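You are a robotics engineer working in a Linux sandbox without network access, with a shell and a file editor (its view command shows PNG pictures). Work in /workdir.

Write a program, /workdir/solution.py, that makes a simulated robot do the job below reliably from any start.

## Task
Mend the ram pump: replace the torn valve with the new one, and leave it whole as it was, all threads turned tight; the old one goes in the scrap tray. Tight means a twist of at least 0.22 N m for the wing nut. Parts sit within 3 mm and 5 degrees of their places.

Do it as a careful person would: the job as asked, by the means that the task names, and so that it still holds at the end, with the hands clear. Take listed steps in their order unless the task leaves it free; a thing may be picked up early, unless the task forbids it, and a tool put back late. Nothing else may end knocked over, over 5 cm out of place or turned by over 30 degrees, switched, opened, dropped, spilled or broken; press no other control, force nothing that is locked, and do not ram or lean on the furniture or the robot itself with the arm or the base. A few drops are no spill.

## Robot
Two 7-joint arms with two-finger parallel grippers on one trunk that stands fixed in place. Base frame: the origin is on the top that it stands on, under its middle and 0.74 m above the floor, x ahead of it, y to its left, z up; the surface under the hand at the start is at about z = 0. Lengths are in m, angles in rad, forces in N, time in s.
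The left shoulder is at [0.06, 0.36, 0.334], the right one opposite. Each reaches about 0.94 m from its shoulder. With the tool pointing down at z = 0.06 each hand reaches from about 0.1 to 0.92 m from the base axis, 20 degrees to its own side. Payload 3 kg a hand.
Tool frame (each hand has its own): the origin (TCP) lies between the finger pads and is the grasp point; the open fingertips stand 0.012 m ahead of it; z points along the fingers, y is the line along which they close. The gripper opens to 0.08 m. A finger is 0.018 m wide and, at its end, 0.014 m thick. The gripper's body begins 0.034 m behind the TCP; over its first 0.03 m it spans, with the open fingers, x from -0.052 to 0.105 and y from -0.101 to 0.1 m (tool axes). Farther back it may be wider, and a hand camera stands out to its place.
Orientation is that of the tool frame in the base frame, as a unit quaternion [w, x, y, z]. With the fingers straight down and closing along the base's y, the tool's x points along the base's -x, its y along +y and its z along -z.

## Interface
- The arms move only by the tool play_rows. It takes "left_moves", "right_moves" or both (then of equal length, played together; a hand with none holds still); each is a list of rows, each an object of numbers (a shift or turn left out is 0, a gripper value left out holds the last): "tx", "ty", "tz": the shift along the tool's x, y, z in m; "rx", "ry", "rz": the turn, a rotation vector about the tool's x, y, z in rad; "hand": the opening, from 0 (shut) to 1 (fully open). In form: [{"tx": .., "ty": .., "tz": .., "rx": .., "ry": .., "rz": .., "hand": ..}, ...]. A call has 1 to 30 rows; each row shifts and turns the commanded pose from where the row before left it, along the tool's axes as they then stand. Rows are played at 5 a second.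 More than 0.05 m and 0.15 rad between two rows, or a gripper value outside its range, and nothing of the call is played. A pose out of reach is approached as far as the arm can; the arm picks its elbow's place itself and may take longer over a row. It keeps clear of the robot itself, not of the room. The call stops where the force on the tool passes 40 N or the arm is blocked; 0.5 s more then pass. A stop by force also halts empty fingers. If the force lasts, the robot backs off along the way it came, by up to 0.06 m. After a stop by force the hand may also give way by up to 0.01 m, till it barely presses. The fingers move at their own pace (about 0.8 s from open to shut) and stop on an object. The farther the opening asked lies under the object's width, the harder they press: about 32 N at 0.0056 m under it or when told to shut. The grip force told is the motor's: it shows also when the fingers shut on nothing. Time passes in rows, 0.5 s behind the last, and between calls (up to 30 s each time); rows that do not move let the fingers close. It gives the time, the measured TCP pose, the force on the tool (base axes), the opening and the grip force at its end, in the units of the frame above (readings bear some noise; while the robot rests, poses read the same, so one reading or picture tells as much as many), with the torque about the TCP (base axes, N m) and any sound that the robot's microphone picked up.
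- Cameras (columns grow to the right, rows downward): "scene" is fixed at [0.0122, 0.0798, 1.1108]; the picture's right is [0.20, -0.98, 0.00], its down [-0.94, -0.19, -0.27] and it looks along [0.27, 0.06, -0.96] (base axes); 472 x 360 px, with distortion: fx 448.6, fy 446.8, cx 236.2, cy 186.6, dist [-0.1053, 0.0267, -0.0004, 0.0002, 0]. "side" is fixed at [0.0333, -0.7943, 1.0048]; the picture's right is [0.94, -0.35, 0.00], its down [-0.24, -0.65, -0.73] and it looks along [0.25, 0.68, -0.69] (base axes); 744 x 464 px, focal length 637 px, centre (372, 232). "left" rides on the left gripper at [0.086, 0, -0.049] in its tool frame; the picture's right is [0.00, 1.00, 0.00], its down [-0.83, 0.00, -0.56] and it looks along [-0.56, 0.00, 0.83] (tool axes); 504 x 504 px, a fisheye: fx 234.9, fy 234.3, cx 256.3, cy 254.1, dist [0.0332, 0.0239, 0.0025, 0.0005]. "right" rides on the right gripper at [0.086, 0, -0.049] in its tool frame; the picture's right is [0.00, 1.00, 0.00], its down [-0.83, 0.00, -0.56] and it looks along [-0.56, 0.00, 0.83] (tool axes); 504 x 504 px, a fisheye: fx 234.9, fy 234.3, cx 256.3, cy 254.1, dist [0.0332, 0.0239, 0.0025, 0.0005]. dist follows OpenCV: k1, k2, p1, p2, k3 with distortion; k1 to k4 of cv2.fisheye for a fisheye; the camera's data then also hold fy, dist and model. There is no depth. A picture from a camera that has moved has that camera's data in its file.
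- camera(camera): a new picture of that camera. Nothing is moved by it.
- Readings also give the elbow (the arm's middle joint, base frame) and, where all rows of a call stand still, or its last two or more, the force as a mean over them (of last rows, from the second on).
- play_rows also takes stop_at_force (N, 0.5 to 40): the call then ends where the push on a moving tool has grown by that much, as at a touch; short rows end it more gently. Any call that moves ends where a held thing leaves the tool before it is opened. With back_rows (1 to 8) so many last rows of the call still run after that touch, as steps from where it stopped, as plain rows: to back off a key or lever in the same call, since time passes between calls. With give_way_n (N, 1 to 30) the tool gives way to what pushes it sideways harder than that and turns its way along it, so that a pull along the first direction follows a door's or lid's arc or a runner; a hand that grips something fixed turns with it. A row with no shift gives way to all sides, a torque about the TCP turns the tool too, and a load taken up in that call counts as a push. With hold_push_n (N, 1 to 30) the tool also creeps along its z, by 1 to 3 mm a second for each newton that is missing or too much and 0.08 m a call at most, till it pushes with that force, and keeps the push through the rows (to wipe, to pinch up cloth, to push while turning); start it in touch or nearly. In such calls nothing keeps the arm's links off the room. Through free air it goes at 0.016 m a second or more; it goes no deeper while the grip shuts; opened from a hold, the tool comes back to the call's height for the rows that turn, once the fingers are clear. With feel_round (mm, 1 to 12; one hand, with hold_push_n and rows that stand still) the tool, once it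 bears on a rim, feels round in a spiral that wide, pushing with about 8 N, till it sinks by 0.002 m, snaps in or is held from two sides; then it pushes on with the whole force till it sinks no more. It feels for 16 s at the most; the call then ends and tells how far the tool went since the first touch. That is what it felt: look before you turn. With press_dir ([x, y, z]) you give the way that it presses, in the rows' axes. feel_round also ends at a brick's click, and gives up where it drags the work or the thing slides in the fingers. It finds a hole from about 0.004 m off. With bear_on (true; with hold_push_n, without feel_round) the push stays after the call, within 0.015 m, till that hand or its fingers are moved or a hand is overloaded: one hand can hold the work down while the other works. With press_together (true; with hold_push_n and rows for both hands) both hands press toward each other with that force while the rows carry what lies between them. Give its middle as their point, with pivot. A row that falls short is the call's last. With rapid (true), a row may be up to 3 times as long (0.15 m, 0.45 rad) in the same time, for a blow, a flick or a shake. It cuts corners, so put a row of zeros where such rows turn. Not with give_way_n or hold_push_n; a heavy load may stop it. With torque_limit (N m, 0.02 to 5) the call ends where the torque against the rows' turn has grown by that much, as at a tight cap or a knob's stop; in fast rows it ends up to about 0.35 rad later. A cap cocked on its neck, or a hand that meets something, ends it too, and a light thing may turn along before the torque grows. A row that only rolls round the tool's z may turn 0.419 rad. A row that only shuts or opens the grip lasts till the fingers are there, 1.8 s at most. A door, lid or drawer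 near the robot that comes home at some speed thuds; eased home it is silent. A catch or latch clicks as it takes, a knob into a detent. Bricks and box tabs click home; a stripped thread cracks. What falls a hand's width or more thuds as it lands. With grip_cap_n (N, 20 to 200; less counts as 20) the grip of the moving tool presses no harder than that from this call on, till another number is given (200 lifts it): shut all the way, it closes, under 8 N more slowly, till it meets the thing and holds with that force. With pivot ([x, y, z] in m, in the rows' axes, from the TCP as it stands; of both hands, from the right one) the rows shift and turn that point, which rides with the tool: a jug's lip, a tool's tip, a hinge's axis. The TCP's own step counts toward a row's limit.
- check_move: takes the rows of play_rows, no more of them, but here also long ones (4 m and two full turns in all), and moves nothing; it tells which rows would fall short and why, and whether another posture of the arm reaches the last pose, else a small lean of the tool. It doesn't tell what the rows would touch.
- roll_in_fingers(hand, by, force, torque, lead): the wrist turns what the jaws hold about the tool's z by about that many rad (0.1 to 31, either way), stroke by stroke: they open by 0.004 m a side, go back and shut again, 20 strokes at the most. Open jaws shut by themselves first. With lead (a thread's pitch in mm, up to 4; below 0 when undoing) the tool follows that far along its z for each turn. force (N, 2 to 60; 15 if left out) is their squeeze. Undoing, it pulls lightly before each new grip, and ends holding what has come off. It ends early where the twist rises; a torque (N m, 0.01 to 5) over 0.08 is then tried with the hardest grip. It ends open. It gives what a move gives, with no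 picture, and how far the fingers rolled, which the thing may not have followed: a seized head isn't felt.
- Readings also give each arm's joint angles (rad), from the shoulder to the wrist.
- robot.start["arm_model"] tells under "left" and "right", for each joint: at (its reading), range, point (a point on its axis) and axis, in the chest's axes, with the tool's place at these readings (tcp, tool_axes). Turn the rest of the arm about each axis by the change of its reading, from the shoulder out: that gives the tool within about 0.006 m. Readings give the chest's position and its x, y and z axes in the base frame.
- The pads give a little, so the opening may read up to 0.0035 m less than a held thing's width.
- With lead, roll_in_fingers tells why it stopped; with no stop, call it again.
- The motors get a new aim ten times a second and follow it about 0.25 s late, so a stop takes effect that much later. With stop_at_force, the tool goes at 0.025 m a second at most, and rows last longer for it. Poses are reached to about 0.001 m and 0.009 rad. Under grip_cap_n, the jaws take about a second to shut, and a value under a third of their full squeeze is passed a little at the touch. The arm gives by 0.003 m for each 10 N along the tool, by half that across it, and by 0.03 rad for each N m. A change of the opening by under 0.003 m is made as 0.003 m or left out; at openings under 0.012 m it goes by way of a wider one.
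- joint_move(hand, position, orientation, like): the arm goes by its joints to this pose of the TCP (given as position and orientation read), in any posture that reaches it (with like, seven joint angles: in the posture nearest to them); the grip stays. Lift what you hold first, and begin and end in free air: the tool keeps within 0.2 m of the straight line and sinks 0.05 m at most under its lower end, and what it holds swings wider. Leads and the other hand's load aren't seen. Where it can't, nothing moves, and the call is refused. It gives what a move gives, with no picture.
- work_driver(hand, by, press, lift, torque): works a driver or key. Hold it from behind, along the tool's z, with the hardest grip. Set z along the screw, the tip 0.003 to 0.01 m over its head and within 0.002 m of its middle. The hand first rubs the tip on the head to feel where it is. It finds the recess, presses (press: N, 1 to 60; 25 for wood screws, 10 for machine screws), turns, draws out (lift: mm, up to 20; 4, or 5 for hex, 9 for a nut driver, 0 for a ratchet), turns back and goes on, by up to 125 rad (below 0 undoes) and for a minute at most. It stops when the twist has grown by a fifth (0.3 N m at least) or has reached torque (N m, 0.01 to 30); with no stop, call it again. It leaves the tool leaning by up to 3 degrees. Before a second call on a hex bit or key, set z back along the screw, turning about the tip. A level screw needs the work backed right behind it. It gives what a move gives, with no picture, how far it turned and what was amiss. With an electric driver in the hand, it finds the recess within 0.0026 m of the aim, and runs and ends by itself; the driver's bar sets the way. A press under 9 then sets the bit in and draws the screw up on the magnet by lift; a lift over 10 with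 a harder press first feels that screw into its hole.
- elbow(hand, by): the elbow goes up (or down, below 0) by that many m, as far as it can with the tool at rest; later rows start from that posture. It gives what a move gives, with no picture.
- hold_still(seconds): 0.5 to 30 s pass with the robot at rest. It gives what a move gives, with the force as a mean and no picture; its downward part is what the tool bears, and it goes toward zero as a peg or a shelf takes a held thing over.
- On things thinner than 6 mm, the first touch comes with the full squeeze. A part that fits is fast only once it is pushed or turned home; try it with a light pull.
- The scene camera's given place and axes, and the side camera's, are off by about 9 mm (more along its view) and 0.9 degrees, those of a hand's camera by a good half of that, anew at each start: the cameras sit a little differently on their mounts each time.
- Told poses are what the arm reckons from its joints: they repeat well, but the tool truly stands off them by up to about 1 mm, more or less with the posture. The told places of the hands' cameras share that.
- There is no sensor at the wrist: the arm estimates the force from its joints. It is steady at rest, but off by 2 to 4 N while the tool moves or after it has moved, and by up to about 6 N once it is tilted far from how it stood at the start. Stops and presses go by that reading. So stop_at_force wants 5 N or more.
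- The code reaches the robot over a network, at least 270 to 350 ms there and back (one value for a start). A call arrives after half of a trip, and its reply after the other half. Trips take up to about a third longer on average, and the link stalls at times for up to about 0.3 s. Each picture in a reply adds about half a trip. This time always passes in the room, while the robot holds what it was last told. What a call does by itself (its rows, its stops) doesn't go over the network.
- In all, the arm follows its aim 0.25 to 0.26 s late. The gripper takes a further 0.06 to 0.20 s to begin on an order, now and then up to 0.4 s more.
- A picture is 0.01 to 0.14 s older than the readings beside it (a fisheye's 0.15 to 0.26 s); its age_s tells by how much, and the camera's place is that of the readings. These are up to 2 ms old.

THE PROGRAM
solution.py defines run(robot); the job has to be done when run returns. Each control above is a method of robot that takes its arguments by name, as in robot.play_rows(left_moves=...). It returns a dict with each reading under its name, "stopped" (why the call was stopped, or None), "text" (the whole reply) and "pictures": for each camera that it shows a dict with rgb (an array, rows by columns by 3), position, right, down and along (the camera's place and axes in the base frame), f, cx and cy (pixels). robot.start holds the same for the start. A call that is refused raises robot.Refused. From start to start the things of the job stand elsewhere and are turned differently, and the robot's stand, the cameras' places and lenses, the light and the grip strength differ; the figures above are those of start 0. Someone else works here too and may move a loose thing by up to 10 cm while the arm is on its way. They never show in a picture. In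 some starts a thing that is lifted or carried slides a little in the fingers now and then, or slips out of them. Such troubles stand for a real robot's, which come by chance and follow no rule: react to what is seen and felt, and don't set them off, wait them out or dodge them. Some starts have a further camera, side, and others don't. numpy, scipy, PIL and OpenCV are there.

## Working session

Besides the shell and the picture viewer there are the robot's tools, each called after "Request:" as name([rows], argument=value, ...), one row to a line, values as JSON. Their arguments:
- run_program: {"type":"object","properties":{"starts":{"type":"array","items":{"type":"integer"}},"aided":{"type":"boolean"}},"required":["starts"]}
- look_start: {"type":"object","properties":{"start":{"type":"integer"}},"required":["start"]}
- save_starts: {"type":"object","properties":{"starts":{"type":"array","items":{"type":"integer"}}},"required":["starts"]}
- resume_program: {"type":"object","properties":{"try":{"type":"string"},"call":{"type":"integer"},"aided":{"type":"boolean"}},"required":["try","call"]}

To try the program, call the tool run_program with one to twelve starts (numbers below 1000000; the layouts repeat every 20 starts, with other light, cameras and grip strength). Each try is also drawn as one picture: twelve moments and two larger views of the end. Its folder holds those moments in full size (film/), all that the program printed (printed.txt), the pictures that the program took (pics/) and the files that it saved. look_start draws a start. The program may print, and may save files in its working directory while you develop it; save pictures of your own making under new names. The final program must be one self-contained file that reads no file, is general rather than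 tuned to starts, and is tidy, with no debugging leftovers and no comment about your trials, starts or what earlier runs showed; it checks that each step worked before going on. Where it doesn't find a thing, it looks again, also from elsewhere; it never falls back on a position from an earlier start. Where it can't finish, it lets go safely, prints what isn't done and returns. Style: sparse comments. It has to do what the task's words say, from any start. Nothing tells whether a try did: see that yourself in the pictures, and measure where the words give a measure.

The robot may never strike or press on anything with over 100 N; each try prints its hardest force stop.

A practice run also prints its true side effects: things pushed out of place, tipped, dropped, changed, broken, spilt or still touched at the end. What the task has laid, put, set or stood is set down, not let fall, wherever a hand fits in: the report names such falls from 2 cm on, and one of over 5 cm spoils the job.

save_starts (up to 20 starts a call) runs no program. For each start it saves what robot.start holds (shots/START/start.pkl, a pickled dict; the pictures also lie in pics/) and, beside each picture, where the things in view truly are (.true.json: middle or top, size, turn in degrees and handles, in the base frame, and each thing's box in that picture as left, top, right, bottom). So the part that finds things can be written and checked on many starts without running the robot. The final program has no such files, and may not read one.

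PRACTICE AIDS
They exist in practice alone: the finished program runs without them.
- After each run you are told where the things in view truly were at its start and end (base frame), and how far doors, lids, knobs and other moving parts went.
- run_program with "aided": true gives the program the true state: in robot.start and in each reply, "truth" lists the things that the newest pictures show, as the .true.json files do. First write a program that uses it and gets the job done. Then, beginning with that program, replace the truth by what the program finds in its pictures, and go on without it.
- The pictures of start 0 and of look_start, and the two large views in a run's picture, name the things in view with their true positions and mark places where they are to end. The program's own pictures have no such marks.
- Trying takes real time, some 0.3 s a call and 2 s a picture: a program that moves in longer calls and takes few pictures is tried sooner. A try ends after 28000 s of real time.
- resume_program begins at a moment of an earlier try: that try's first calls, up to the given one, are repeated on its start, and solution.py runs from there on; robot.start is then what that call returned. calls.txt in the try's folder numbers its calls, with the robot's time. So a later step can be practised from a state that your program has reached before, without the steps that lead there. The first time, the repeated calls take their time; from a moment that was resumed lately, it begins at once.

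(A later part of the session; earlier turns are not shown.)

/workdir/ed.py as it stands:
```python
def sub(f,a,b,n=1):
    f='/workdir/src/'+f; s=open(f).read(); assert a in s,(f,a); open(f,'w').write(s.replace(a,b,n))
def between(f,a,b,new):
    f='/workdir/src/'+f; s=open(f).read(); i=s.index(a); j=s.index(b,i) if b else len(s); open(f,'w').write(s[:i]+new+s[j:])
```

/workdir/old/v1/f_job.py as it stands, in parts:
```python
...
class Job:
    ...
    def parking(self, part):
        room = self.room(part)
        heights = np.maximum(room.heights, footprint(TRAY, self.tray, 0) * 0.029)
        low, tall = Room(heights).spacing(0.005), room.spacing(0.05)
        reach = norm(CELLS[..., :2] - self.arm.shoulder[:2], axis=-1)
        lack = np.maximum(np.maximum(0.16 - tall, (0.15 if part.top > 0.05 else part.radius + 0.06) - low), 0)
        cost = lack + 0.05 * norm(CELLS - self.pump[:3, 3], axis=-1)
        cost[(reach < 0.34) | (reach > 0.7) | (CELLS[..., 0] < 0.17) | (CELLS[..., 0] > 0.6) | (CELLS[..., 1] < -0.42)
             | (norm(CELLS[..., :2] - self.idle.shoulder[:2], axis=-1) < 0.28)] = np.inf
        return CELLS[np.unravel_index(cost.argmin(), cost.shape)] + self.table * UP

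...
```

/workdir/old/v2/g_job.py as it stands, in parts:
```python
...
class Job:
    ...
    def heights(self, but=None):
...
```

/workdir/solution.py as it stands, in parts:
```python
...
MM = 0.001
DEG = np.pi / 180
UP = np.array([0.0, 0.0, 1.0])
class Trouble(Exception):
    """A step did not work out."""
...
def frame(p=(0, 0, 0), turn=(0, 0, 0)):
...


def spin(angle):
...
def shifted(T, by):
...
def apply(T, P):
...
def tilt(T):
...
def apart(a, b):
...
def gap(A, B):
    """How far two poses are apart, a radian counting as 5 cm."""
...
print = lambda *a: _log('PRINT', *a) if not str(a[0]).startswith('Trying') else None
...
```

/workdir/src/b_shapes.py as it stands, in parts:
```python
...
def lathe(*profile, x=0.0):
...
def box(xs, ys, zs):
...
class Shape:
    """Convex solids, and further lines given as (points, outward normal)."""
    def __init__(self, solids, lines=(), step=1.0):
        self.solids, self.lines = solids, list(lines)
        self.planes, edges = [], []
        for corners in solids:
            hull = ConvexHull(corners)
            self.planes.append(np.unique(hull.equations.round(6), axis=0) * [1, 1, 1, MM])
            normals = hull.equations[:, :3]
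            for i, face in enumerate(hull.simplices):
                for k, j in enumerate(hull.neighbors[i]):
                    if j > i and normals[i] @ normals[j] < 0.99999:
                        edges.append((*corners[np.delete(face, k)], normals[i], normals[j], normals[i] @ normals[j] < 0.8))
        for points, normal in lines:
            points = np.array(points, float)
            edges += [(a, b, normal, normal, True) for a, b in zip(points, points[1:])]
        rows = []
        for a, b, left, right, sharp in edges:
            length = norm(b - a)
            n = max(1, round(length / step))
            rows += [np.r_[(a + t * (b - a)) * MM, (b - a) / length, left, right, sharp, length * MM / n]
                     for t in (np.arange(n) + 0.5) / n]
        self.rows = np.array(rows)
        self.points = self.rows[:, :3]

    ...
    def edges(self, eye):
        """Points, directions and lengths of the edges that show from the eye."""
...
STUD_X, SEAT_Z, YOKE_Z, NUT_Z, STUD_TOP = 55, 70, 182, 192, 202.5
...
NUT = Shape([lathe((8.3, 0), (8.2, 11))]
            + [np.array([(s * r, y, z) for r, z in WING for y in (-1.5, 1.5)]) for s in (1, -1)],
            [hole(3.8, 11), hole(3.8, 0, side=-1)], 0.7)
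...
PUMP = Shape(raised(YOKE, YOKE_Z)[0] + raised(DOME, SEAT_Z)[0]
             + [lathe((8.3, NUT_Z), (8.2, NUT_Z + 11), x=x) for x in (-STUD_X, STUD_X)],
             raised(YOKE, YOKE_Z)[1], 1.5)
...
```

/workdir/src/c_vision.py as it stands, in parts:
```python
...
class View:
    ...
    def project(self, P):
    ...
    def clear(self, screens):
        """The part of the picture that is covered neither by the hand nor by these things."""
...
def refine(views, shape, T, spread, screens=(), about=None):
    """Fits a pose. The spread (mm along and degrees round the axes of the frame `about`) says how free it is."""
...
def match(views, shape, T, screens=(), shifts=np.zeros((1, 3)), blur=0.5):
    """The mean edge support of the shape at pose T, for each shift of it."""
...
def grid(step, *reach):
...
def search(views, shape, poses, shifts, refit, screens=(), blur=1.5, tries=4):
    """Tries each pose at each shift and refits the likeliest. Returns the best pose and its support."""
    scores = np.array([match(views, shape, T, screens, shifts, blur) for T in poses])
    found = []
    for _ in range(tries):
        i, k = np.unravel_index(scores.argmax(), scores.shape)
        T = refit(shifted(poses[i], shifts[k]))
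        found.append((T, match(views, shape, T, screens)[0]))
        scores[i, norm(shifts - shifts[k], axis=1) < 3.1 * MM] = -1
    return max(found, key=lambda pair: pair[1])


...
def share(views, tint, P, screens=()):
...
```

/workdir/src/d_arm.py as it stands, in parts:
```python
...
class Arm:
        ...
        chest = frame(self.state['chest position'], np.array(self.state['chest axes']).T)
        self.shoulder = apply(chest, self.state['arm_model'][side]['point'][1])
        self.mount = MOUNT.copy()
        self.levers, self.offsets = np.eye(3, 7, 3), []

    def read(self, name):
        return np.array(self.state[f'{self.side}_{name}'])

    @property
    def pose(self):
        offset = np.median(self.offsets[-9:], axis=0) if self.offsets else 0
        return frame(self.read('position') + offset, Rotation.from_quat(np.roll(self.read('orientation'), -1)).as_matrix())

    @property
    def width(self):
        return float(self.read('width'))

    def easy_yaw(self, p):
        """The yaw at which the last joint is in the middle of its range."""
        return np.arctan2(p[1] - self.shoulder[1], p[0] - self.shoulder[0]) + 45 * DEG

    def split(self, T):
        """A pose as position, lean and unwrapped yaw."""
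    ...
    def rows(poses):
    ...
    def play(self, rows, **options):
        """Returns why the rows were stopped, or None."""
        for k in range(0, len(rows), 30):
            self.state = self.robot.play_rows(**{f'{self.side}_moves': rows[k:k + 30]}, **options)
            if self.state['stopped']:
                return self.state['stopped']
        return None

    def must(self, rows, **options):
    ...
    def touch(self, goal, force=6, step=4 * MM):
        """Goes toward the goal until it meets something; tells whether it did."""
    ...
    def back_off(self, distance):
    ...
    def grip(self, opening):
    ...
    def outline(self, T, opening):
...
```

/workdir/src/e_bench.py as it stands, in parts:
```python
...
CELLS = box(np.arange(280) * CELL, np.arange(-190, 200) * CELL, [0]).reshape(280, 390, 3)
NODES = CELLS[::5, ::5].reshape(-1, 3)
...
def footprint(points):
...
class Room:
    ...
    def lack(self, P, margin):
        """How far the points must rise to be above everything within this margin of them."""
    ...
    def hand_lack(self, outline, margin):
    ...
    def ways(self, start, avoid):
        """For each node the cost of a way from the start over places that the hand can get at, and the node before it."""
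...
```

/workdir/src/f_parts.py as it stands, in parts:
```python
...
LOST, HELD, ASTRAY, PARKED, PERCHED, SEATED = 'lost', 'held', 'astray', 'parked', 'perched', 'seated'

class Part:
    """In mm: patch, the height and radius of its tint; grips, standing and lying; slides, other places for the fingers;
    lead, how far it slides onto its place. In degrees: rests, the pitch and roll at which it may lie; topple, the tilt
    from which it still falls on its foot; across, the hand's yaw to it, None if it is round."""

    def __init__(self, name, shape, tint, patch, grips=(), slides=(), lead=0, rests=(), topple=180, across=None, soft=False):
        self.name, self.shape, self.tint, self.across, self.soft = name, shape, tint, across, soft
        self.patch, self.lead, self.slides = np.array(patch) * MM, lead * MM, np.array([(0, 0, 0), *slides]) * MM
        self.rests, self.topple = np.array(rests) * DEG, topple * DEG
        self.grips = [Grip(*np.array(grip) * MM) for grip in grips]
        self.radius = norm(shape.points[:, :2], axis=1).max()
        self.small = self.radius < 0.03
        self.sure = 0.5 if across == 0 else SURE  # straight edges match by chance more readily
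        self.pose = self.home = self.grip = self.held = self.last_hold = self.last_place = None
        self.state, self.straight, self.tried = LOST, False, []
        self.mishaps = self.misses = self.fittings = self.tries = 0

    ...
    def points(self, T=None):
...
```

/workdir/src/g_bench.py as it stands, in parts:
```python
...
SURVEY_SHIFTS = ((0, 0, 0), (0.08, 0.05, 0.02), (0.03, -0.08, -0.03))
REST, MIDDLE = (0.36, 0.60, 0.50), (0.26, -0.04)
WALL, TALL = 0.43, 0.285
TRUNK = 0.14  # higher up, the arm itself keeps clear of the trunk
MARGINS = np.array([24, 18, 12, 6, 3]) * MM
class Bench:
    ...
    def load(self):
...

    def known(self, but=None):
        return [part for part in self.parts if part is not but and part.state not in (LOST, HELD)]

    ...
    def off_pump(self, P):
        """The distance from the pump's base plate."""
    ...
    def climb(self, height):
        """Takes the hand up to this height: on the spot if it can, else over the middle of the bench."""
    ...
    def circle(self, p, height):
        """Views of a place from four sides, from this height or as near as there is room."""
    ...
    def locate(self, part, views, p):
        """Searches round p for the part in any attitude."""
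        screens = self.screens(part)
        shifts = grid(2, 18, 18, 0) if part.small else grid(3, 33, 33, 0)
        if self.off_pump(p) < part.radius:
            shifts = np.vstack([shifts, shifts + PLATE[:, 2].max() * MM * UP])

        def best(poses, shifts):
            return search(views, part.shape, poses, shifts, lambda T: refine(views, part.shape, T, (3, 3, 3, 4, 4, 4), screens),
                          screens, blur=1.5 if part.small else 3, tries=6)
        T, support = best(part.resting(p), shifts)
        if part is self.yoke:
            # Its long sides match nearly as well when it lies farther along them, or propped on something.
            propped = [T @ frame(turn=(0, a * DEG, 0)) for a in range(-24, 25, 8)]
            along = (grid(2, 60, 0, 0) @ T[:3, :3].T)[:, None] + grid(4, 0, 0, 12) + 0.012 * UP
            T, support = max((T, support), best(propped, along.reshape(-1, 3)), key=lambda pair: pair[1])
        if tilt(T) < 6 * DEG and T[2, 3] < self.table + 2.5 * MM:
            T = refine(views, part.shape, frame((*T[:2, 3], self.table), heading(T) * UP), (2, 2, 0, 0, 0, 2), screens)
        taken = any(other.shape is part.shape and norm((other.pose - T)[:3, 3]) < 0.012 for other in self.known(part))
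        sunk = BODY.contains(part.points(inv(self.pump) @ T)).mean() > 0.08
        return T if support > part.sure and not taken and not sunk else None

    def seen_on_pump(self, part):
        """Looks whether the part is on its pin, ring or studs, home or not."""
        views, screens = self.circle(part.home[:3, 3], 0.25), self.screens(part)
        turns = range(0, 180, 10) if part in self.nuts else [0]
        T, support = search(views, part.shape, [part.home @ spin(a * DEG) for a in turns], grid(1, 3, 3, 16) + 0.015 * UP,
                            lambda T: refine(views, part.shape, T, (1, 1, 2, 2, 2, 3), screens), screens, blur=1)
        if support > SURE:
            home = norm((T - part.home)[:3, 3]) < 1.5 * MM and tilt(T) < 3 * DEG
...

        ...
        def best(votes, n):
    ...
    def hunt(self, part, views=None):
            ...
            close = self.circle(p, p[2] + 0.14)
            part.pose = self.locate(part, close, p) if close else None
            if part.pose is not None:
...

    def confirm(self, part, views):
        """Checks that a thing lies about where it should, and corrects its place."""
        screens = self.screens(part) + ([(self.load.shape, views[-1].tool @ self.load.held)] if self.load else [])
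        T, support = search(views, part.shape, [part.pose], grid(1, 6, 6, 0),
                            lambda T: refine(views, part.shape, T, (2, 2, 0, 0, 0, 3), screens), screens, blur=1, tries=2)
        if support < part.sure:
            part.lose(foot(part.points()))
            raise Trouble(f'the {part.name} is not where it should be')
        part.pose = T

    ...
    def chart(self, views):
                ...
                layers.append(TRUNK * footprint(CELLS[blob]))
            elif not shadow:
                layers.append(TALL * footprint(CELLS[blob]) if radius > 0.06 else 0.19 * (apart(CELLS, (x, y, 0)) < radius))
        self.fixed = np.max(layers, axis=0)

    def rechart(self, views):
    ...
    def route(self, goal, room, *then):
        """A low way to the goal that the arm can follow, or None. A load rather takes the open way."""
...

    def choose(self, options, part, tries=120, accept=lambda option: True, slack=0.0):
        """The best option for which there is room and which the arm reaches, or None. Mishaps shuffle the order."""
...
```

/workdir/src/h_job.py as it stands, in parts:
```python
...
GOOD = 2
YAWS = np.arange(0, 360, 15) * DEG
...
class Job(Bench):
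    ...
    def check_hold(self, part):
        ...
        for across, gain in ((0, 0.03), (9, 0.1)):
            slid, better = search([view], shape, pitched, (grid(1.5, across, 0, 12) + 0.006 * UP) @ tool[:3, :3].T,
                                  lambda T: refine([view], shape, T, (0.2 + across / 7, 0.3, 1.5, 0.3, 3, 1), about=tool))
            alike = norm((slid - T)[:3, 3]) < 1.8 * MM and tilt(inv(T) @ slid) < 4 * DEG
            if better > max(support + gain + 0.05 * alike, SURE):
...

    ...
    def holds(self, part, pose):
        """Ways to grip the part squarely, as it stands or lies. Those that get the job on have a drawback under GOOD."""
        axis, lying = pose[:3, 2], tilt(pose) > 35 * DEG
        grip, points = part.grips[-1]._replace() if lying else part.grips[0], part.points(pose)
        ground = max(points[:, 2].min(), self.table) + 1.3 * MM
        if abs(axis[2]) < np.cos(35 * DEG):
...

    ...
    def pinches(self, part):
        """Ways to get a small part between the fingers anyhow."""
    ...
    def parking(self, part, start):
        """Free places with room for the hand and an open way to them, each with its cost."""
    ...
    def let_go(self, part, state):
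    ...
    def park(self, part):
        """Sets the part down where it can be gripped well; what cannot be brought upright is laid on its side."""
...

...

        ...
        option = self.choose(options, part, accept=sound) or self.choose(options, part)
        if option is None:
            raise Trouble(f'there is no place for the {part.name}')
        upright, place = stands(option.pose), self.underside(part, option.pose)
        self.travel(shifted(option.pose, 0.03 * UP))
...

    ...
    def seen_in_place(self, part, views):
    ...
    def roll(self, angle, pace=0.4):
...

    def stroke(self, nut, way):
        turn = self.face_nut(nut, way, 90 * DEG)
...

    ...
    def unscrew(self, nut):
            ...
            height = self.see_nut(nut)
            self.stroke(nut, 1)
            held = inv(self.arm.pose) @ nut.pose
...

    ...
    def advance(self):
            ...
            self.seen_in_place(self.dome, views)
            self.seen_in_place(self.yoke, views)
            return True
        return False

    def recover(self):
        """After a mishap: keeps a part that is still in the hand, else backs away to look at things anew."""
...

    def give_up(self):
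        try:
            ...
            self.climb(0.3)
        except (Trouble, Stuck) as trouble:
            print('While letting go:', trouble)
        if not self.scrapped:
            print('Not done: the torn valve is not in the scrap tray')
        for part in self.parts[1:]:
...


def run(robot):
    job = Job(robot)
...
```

```bash
cd /workdir && cat > e1.py <<'E'
from ed import *
sub('f_parts.py',"for grip in grips]","for grip in grips[:1] + grips[-1:]]")
sub('h_job.py',"""        grip, points = part.grips[-1]._replace() if lying else part.grips[0], part.points(pose)
""","""        grip, points = part.grips[1 if lying else 0], part.points(pose)
""")
sub('d_arm.py',"""            self.state = self.robot.play_rows(**{f'{self.side}_moves': rows[k:k + 30]}, **options)
""","""            try:
                self.state = self.robot.play_rows(**{f'{self.side}_moves': rows[k:k + 30]}, **options)
            except self.robot.Refused as refusal:
                raise Trouble(f'a move was refused: {refusal}') from refusal
""")
sub('c_vision.py',"""    scores = np.array([match(views, shape, T, screens, shifts, blur) for T in poses])
""","""    if not views:
        return poses[0], 0.0
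    scores = np.array([match(views, shape, T, screens, shifts, blur) for T in poses])
""")
sub('g_bench.py',"part.pose = self.locate(part, close, p) if close else None","part.pose = self.locate(part, close, p)")
sub('g_bench.py',"""        if tilt(T) < 6 * DEG and T[2, 3] < self.table + 2.5 * MM:
""","""        if support < part.sure:
            return None
        if tilt(T) < 6 * DEG and T[2, 3] < self.table + 2.5 * MM:
""")
sub('g_bench.py',"return T if support > part.sure and not taken and not sunk else None","return None if taken or sunk else T")
sub('g_bench.py',"views[-1].tool @ self.load.held","self.arm.pose @ self.load.held")
sub('h_job.py',"""            self.seen_in_place(self.yoke, views)
""","""            self.seen_in_place(self.yoke, views)
            self.climb(0.36)
""")
between('h_job.py',"    def give_up(self):","def run(robot):",'''    def undone(self):
        if not self.stocked:
            return ['the work was not begun']
        return ([f'the {part.name} is not in its place' for part in self.parts[1:] if part.state != SEATED]
                + ['the torn valve is not in the scrap tray'] * (not self.scrapped)
                + ['the wing nuts are not tightened'] * (not self.tight))

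    def withdraw(self):
        """Puts down what is in the hand, on the spot if it cannot be parked, and takes the hand clear."""
        arm = self.arm
        for _ in range(3):
            with contextlib.suppress(Trouble):
                self.recover()
                if self.load:
                    self.park(self.load)
            if not self.load:
                break
        with contextlib.suppress(Trouble):
            if self.load:
                arm.touch(shifted(arm.pose, (self.table - arm.pose[2, 3]) * UP))
                self.let_go(self.load, ASTRAY)
                arm.back_off(0.05)
            self.climb(0.36)


''')
sub('h_job.py',"""    except (Trouble, Stuck) as trouble:
        print('Giving up:', trouble)
        job.give_up()
""","""    except Stuck as reason:
        print('Giving up:', reason)
        for item in job.undone():
            print('Not done:', item)
        job.withdraw()
""")
E
python3 e1.py && ./build.sh final && awk 'length>120{print FILENAME":"FNR": "$0}' src/[a-y]_*.py; python3 -m pyflakes solution.py 2>&1 | head; python3 - <<'E'
import re
s=open('/workdir/solution.py').read()
names=set(re.findall(r'def (\w+)',s))|set(re.findall(r'^([A-Z_, ]+) =',s,re.M))
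for n in names:
    for k in n.split(','):
        k=k.strip()
        if k and len(re.findall(r'\b'+k+r'\b',s))<2: print('unused',k)
for k in set(re.findall(r'self\.(\w+)',s)):
    if len(re.findall(r'\b'+k+r'\b',s))<2: print('attr',k)
E
```

```text
1606 solution.py
src/b_shapes.py:30:                         edges.append((*corners[np.delete(face, k)], normals[i], normals[j], normals[i] @ normals[j] < 0.8))
src/b_shapes.py:93: CASTING = Shape([lathe((r, a), (r, b))[:, ::-1] + 30 * UP for r, a, b in ((18, -130, 102), (21, -142, -130), (14, -163, -142))]
src/b_shapes.py:94:                 + [lathe((40, 58.5), (40, SEAT_Z)), box((-67, 67), (-12, 12), (58, SEAT_Z)), lathe((3, SEAT_Z), (3, 94.5)),
src/c_vision.py:62:                 cv2.fillConvexPoly(mask, cv2.convexHull(self.project(apply(T, corners * MM)).round().astype(np.int32)), 0)
src/d_arm.py:22:         return frame(self.read('position') + offset, Rotation.from_quat(np.roll(self.read('orientation'), -1)).as_matrix())
src/e_bench.py:72:         """For each node the cost of a way from the start over places that the hand can get at, and the node before it."""
src/f_parts.py:16:     def __init__(self, name, shape, tint, patch, grips=(), slides=(), lead=0, rests=(), topple=180, across=None, soft=False):
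src/g_bench.py:19:         self.dome = Part('air dome', DOME, 'red', (30, 50), [(92.5, 57.6, 80), (89, 57.6, 80)], [(0, 0, -25), (0, 0, -55)],
src/g_bench.py:97:             for z, yaw, opening in ((0.38, 75, 0.08), (0.27, 75, 0.04), (0.27, -15, 0.02), (0.27, -105, 0.06), (0.38, -105, 0.08)):
src/g_bench.py:106:                 self.pump = max((pump, pump @ spin(np.pi)), key=lambda T: match(views, CASTING, T, [(PUMP, T)], blur=1)[0])
src/g_bench.py:132:             return search(views, part.shape, poses, shifts, lambda T: refine(views, part.shape, T, (3, 3, 3, 4, 4, 4), screens),
src/g_bench.py:152:         T, support = search(views, part.shape, [part.home @ spin(a * DEG) for a in turns], grid(1, 3, 3, 16) + 0.015 * UP,
src/g_bench.py:163:         within = (CELLS[..., 0] < self.pump[0, 3] + WALL) & (CELLS[..., 1] > -0.52) & (apart(CELLS, self.arm.shoulder) < 0.88)
src/g_bench.py:174:                 yield from best(share(self.circle(place, 0.18), part.tint, P, screens) * (apart(CELLS, place) < 0.15), 2)
src/g_bench.py:187:         if views is None and part.home is not None and self.off_pump(self.arm.pose[:3, 3]) < 0.03 and self.seen_on_pump(part):
src/g_bench.py:201:                             lambda T: refine(views, part.shape, T, (2, 2, 0, 0, 0, 3), screens), screens, blur=1, tries=2)
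src/g_bench.py:210:         heights[(self.off_pump(CELLS) < 0.05) | (CELLS[..., 0] > self.pump[0, 3] + WALL - 0.08) | (CELLS[..., 1] < -0.5)] = 0
src/g_bench.py:220:         """Maps what stays put. Thin or pale tops do not show, so things count as tall, and wide ones as taller still."""
src/g_bench.py:229:                 layers.append(TALL * footprint(CELLS[blob]) if radius > 0.06 else 0.19 * (apart(CELLS, (x, y, 0)) < radius))
src/g_bench.py:300:             outline = [P + np.array([0, 0.15, 0.4, 0.7, 1])[:, None, None] * stroke for P in arm.outline(T, option.grip.opening)]
src/g_bench.py:302:             if twist < 150 * DEG and room.hand_lack((fingers + slack * UP, palm + slack * UP, wrist), MARGINS[-1]) < 0.5 * MM:
src/h_job.py:42:                                   lambda T: refine([view], shape, T, (0.2 + across / 7, 0.3, 1.5, 0.3, 3, 1), about=tool))
src/h_job.py:94:         """Ways to grip the part squarely, as it stands or lies. Those that get the job on have a drawback under GOOD."""
src/h_job.py:147:         option = option or self.choose([*self.holds(part, part.pose), *(self.pinches(part) if part.small else ())], part)
src/h_job.py:189:         outs = sorted((spin(yaw)[:3, 0] for yaw in YAWS[::2]), key=lambda out: costs[apart(NODES, middle + 0.07 * out).argmin()])
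src/h_job.py:228:         room, others = self.room(part), [p for p in (*self.known(part), self.tray) if p.pose is not None and not p.on_pump]
src/h_job.py:236:                 heights[apart(CELLS, next(self.parking(larger, self.pump[:3, 3]))[0]) < min(larger.radius, 0.05)] = height
src/h_job.py:241:         cost = 80 * lack.clip(0) + 6 * (lack + 0.04).clip(0) + 0.25 * room.ways(start, self.too_near)[0] + self.off_pump(NODES)
src/h_job.py:314:         """Brings the held part onto its pin, ring or studs, as far down as it slides. Each try aims a little differently."""
src/h_job.py:361:             T, support = search([view], NUT, [nut.pose @ spin(a * DEG) for a in range(-reach, reach + 1, 5)], grid(0.5, 0, 0, 2),
src/h_job.py:401:         """Turns the nut by its hub; where that slips, the wings bear on the fingers. Tells whether the torque came up."""
python3.13: No module named pyflakes
```

```bash
cd /workdir && cat > e1.py <<'E'
from ed import *
sub('b_shapes.py',"""                    if j > i and normals[i] @ normals[j] < 0.99999:
                        edges.append((*corners[np.delete(face, k)], normals[i], normals[j], normals[i] @ normals[j] < 0.8))
""","""                    flatness = normals[i] @ normals[j]
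                    if j > i and flatness < 0.99999:
                        edges.append((*corners[np.delete(face, k)], normals[i], normals[j], flatness < 0.8))
""")
between('b_shapes.py',"CASTING = Shape(","BODY = ",'''PIPE = ((18, -130, 102), (21, -142, -130), (14, -163, -142))
CASTING = Shape([lathe((r, a), (r, b))[:, ::-1] + 30 * UP for r, a, b in PIPE]
                + [lathe((40, 58.5), (40, SEAT_Z)), box((-67, 67), (-12, 12), (58, SEAT_Z)),
                   lathe((3, SEAT_Z), (3, 94.5)), lathe((22, 30), (22, 80), x=102), lathe((14, 88), (14, 107), x=102),
                   lathe((6, -70), (6, -30))[:, [0, 2, 1]] + 45 * UP]
                + [lathe((4, SEAT_Z), (4, STUD_TOP), x=x) for x in (-STUD_X, STUD_X)]
                + [lathe((7, 10), (7, 24), x=x) + [0, y, 0] for x in (-104, 114) for y in (-39, 39)], step=3)
''')
sub('c_vision.py',"""                cv2.fillConvexPoly(mask, cv2.convexHull(self.project(apply(T, corners * MM)).round().astype(np.int32)), 0)
""","""                uv = self.project(apply(T, corners * MM)).round().astype(np.int32)
                cv2.fillConvexPoly(mask, cv2.convexHull(uv), 0)
""")
sub('d_arm.py',"""        return frame(self.read('position') + offset, Rotation.from_quat(np.roll(self.read('orientation'), -1)).as_matrix())
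""","""        turn = Rotation.from_quat(np.roll(self.read('orientation'), -1))
        return frame(self.read('position') + offset, turn.as_matrix())
""")
sub('e_bench.py',"For each node the cost of a way from the start over places that the hand can get at, and the node before it.","For each node the cost of a way to it over places that the hand can get at, and the node before it.")
sub('f_parts.py',"lead=0, rests=(), topple=180, across=None, soft=False):","lead=0, rests=(), topple=180,\n                 across=None, soft=False):")
sub('g_bench.py',"""(89, 57.6, 80)], [(0, 0, -25), (0, 0, -55)],
                         lead=6,""","""(89, 57.6, 80)],
                         [(0, 0, -25), (0, 0, -55)], lead=6,""")
sub('g_bench.py',"for z, yaw, opening in ((0.38, 75, 0.08), (0.27, 75, 0.04), (0.27, -15, 0.02), (0.27, -105, 0.06), (0.38, -105, 0.08)):","for z, yaw, opening in PUMP_VIEWS:")
sub('g_bench.py',"REST, MIDDLE =","PUMP_VIEWS = ((0.38, 75, 0.08), (0.27, 75, 0.04), (0.27, -15, 0.02), (0.27, -105, 0.06), (0.38, -105, 0.08))\nREST, MIDDLE =")
sub('g_bench.py',"""                self.pump = max((pump, pump @ spin(np.pi)), key=lambda T: match(views, CASTING, T, [(PUMP, T)], blur=1)[0])
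""","""                self.pump = max((pump, pump @ spin(np.pi)),
                                key=lambda T: match(views, CASTING, T, [(PUMP, T)], blur=1)[0])
""")
sub('g_bench.py',"""            return search(views, part.shape, poses, shifts, lambda T: refine(views, part.shape, T, (3, 3, 3, 4, 4, 4), screens),
""","""            return search(views, part.shape, poses, shifts,
                          lambda T: refine(views, part.shape, T, (3, 3, 3, 4, 4, 4), screens),
""")
sub('g_bench.py',"""        turns = range(0, 180, 10) if part in self.nuts else [0]
        T, support = search(views, part.shape, [part.home @ spin(a * DEG) for a in turns], grid(1, 3, 3, 16) + 0.015 * UP,
""","""        poses = [part.home @ spin(a * DEG) for a in (range(0, 180, 10) if part in self.nuts else [0])]
        T, support = search(views, part.shape, poses, grid(1, 3, 3, 16) + 0.015 * UP,
""")
sub('g_bench.py',"""        within = (CELLS[..., 0] < self.pump[0, 3] + WALL) & (CELLS[..., 1] > -0.52) & (apart(CELLS, self.arm.shoulder) < 0.88)
""","""        within = (CELLS[..., 0] < self.back) & (CELLS[..., 1] > -0.52) & (apart(CELLS, self.arm.shoulder) < 0.88)
""")
sub('g_bench.py',"""                yield from best(share(self.circle(place, 0.18), part.tint, P, screens) * (apart(CELLS, place) < 0.15), 2)
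""","""                nearby = self.circle(place, 0.18)
                yield from best(share(nearby, part.tint, P, screens) * (apart(CELLS, place) < 0.15), 2)
""")
sub('g_bench.py',"""        if views is None and part.home is not None and self.off_pump(self.arm.pose[:3, 3]) < 0.03 and self.seen_on_pump(part):
""","""        over_pump = self.off_pump(self.arm.pose[:3, 3]) < 0.03
        if views is None and part.home is not None and over_pump and self.seen_on_pump(part):
""")
sub('g_bench.py',"""(2, 2, 0, 0, 0, 3), screens), screens, blur=1, tries=2)""","""(2, 2, 0, 0, 0, 3), screens),
                            screens, blur=1, tries=2)""")
sub('g_bench.py',"self.pump[0, 3] + WALL","self.back",99)
sub('g_bench.py',"""    def known(self, but=None):""","""    @property
    def back(self):
        return self.pump[0, 3] + BENCH_BEHIND_PUMP

    def known(self, but=None):""")
sub('g_bench.py',"WALL, TALL = 0.43, 0.285\n","BENCH_BEHIND_PUMP, TALL = 0.43, 0.285\n")
sub('g_bench.py',"Maps what stays put. Thin or pale tops do not show, so things count as tall, and wide ones as taller still.","Maps what stays put. Thin or pale tops do not show, so things count as tall, wide ones as taller still.")
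sub('g_bench.py',"""            elif not shadow:
                layers.append(TALL * footprint(CELLS[blob]) if radius > 0.06 else 0.19 * (apart(CELLS, (x, y, 0)) < radius))
""","""            elif not shadow:
                disc = apart(CELLS, (x, y, 0)) < radius
                layers.append(TALL * footprint(CELLS[blob]) if radius > 0.06 else 0.19 * disc)
""")
between('g_bench.py',"    def choose(self, options","",'''    def strain(self, option, room, slack):
        """How tight and awkward the option is for the arm all along its stroke; None if there is no room."""
        arm, x = self.arm, self.arm.split(option.pose)
        twist = abs(x[6] - arm.easy_yaw(x[:3]))
        steps = np.array([0, 0.15, 0.4, 0.7, 1])[:, None, None] * stroke(option)
        fingers, palm, wrist = outline = [P + steps for P in arm.outline(option.pose, option.grip.opening)]
        if twist > 150 * DEG or room.hand_lack((fingers + slack * UP, palm + slack * UP, wrist), MARGINS[-1]) > MM / 2:
            return None
        margin = next((m for m in MARGINS if room.hand_lack(outline, m) < MM / 2), None)
        margin = margin or -2 * room.hand_lack(outline, MARGINS[-1])
        spare = (norm(wrist.mean(1) - arm.shoulder, axis=1).min() - 0.24, wrist[..., 2].min() - 0.12,
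                 apart(wrist, self.idle.shoulder).min() - 0.24, apart(palm, self.idle.shoulder).min() - 0.11)
        return 60 * (MARGINS[0] - margin) - 40 * np.minimum(spare, 0).sum() + norm(x[3:6]) + 0.05 * twist ** 2

    def choose(self, options, part, tries=120, accept=lambda option: True, slack=0.0):
        """The best option for which there is room and which the arm reaches, or None. Mishaps shuffle the order."""
        room, rated = self.room(part), []
        for option in options:
            cost = self.strain(option, room, slack)
            if cost is not None:
                cost += option.drawback + sum(gap(option.pose, tried) < 0.015 for tried in part.tried)
                rated.append((cost + self.chance.uniform(0, 0.4 * part.mishaps), option))
        for _, option in sorted(rated, key=lambda entry: entry[0])[:tries]:
            if accept(option) and self.route(option.pose, room, shifted(option.pose, stroke(option))):
                return option
        return None
''')
sub('f_parts.py',"""class Part:""",'''def stroke(option):
    """The hand's further way from an option's pose: straight back, unless the option has its own."""
    return -0.1 * option.pose[:3, 2] if option.stroke is None else option.stroke


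class Part:''')
sub('h_job.py',"""            slid, better = search([view], shape, pitched, (grid(1.5, across, 0, 12) + 0.006 * UP) @ tool[:3, :3].T,
                                  lambda T: refine([view], shape, T, (0.2 + across / 7, 0.3, 1.5, 0.3, 3, 1), about=tool))
""","""            spread = (0.2 + across / 7, 0.3, 1.5, 0.3, 3, 1)
            slid, better = search([view], shape, pitched, (grid(1.5, across, 0, 12) + 0.006 * UP) @ tool[:3, :3].T,
                                  lambda T: refine([view], shape, T, spread, about=tool))
""")
sub('h_job.py',"Ways to grip the part squarely, as it stands or lies. Those that get the job on have a drawback under GOOD.","Ways to grip the part squarely, as it stands or lies. A drawback under GOOD gets the job on.")
sub('h_job.py',"""        option = option or self.choose([*self.holds(part, part.pose), *(self.pinches(part) if part.small else ())], part)
""","""        if option is None:
            option = self.choose([*self.holds(part, part.pose), *(self.pinches(part) if part.small else ())], part)
""")
sub('h_job.py',"""        outs = sorted((spin(yaw)[:3, 0] for yaw in YAWS[::2]), key=lambda out: costs[apart(NODES, middle + 0.07 * out).argmin()])
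""","""        outs = sorted((spin(yaw)[:3, 0] for yaw in YAWS[::2]),
                      key=lambda out: costs[apart(NODES, middle + 0.07 * out).argmin()])
""")
sub('h_job.py',"""        room, others = self.room(part), [p for p in (*self.known(part), self.tray) if p.pose is not None and not p.on_pump]
""","""        room = self.room(part)
        others = [other for other in (*self.known(part), self.tray) if other.pose is not None and not other.on_pump]
""")
sub('h_job.py',"""                heights[apart(CELLS, next(self.parking(larger, self.pump[:3, 3]))[0]) < min(larger.radius, 0.05)] = height
""","""                kept, _ = next(self.parking(larger, self.pump[:3, 3]))
                heights[apart(CELLS, kept) < min(larger.radius, 0.05)] = height
""")
sub('h_job.py',"""        cost = 80 * lack.clip(0) + 6 * (lack + 0.04).clip(0) + 0.25 * room.ways(start, self.too_near)[0] + self.off_pump(NODES)
""","""        cost = 80 * lack.clip(0) + 6 * (lack + 0.04).clip(0)
        cost += 0.25 * room.ways(start, self.too_near)[0] + self.off_pump(NODES)
""")
sub('h_job.py',"Brings the held part onto its pin, ring or studs, as far down as it slides. Each try aims a little differently.","Slides the held part down onto its pin, ring or studs. Each try aims a little differently.")
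sub('h_job.py',"""            T, support = search([view], NUT, [nut.pose @ spin(a * DEG) for a in range(-reach, reach + 1, 5)], grid(0.5, 0, 0, 2),
""","""            poses = [nut.pose @ spin(a * DEG) for a in range(-reach, reach + 1, 5)]
            T, support = search([view], NUT, poses, grid(0.5, 0, 0, 2),
""")
sub('h_job.py',"Turns the nut by its hub; where that slips, the wings bear on the fingers. Tells whether the torque came up.","Turns the nut by its hub, the wings bearing on the fingers. Tells whether the torque came up.")
sub('h_job.py',"self.stroke(nut","self.wind(nut",9)
sub('h_job.py',"def stroke(self, nut","def wind(self, nut")
E
python3 e1.py && ./build.sh final && awk 'length>120{print FILENAME":"FNR": "$0}' src/[a-y]_*.py; grep -n "WALL" src/*.py; grep -c "#" solution.py; grep -n "  # \|^ *# " solution.py | cut -c1-150
```

```text
1638 solution.py
20
28:# ---------------------------------------------------------------- geometry
93:# ---------------------------------------------------------------- shapes (in mm, origin under the middle)
215:# ---------------------------------------------------------------- vision
423:# ---------------------------------------------------------------- the arm
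554:BALL = ((1, 0.35), (0.94, 0.56), (0.83, 0.8), (0.6, 1))  # radii and depths of discs that cover a ball
581:# ---------------------------------------------------------------- maps of the bench
668:# ---------------------------------------------------------------- the loose things
694:        self.sure = 0.5 if across == 0 else SURE  # straight edges match by chance more readily
730:# ---------------------------------------------------------------- finding things and getting about
737:TRUNK = 0.14  # higher up, the arm itself keeps clear of the trunk
870:            # Its long sides match nearly as well when it lies farther along them, or propped on something.
1058:# ---------------------------------------------------------------- the job
1066:STEEP = np.array([-40, 66]) * DEG  # for a tall part, which keeps the hand off the bench
1077:    # ---- taking things
1094:        # In one picture a slide along the fingers looks much like a shift across them, and is far likelier.
1165:                # The hand can lean farther with its camera up than down to stand the part up.
1250:        # The map errs on the safe side, so in a tight corner the hand may feel its way a little past it.
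1265:    # ---- putting things down
1416:    # ---- the wing nuts
1533:    # ---- the whole of it
```

```bash
cd /workdir && wc -l solution.py && python -c "import solution; print('ok')" && grep -n "open(\|pickle\|truth\|cfg" solution.py | head; cat build.sh
```

```text
1638 solution.py
ok
#!/bin/sh
cd /workdir
cat src/[a-y]_*.py > solution.py
[ "$1" = final ] || cat src/z_dev.py >> solution.py
python3 -c "import solution" && rm -f log.txt rec.bin; wc -l solution.py
```

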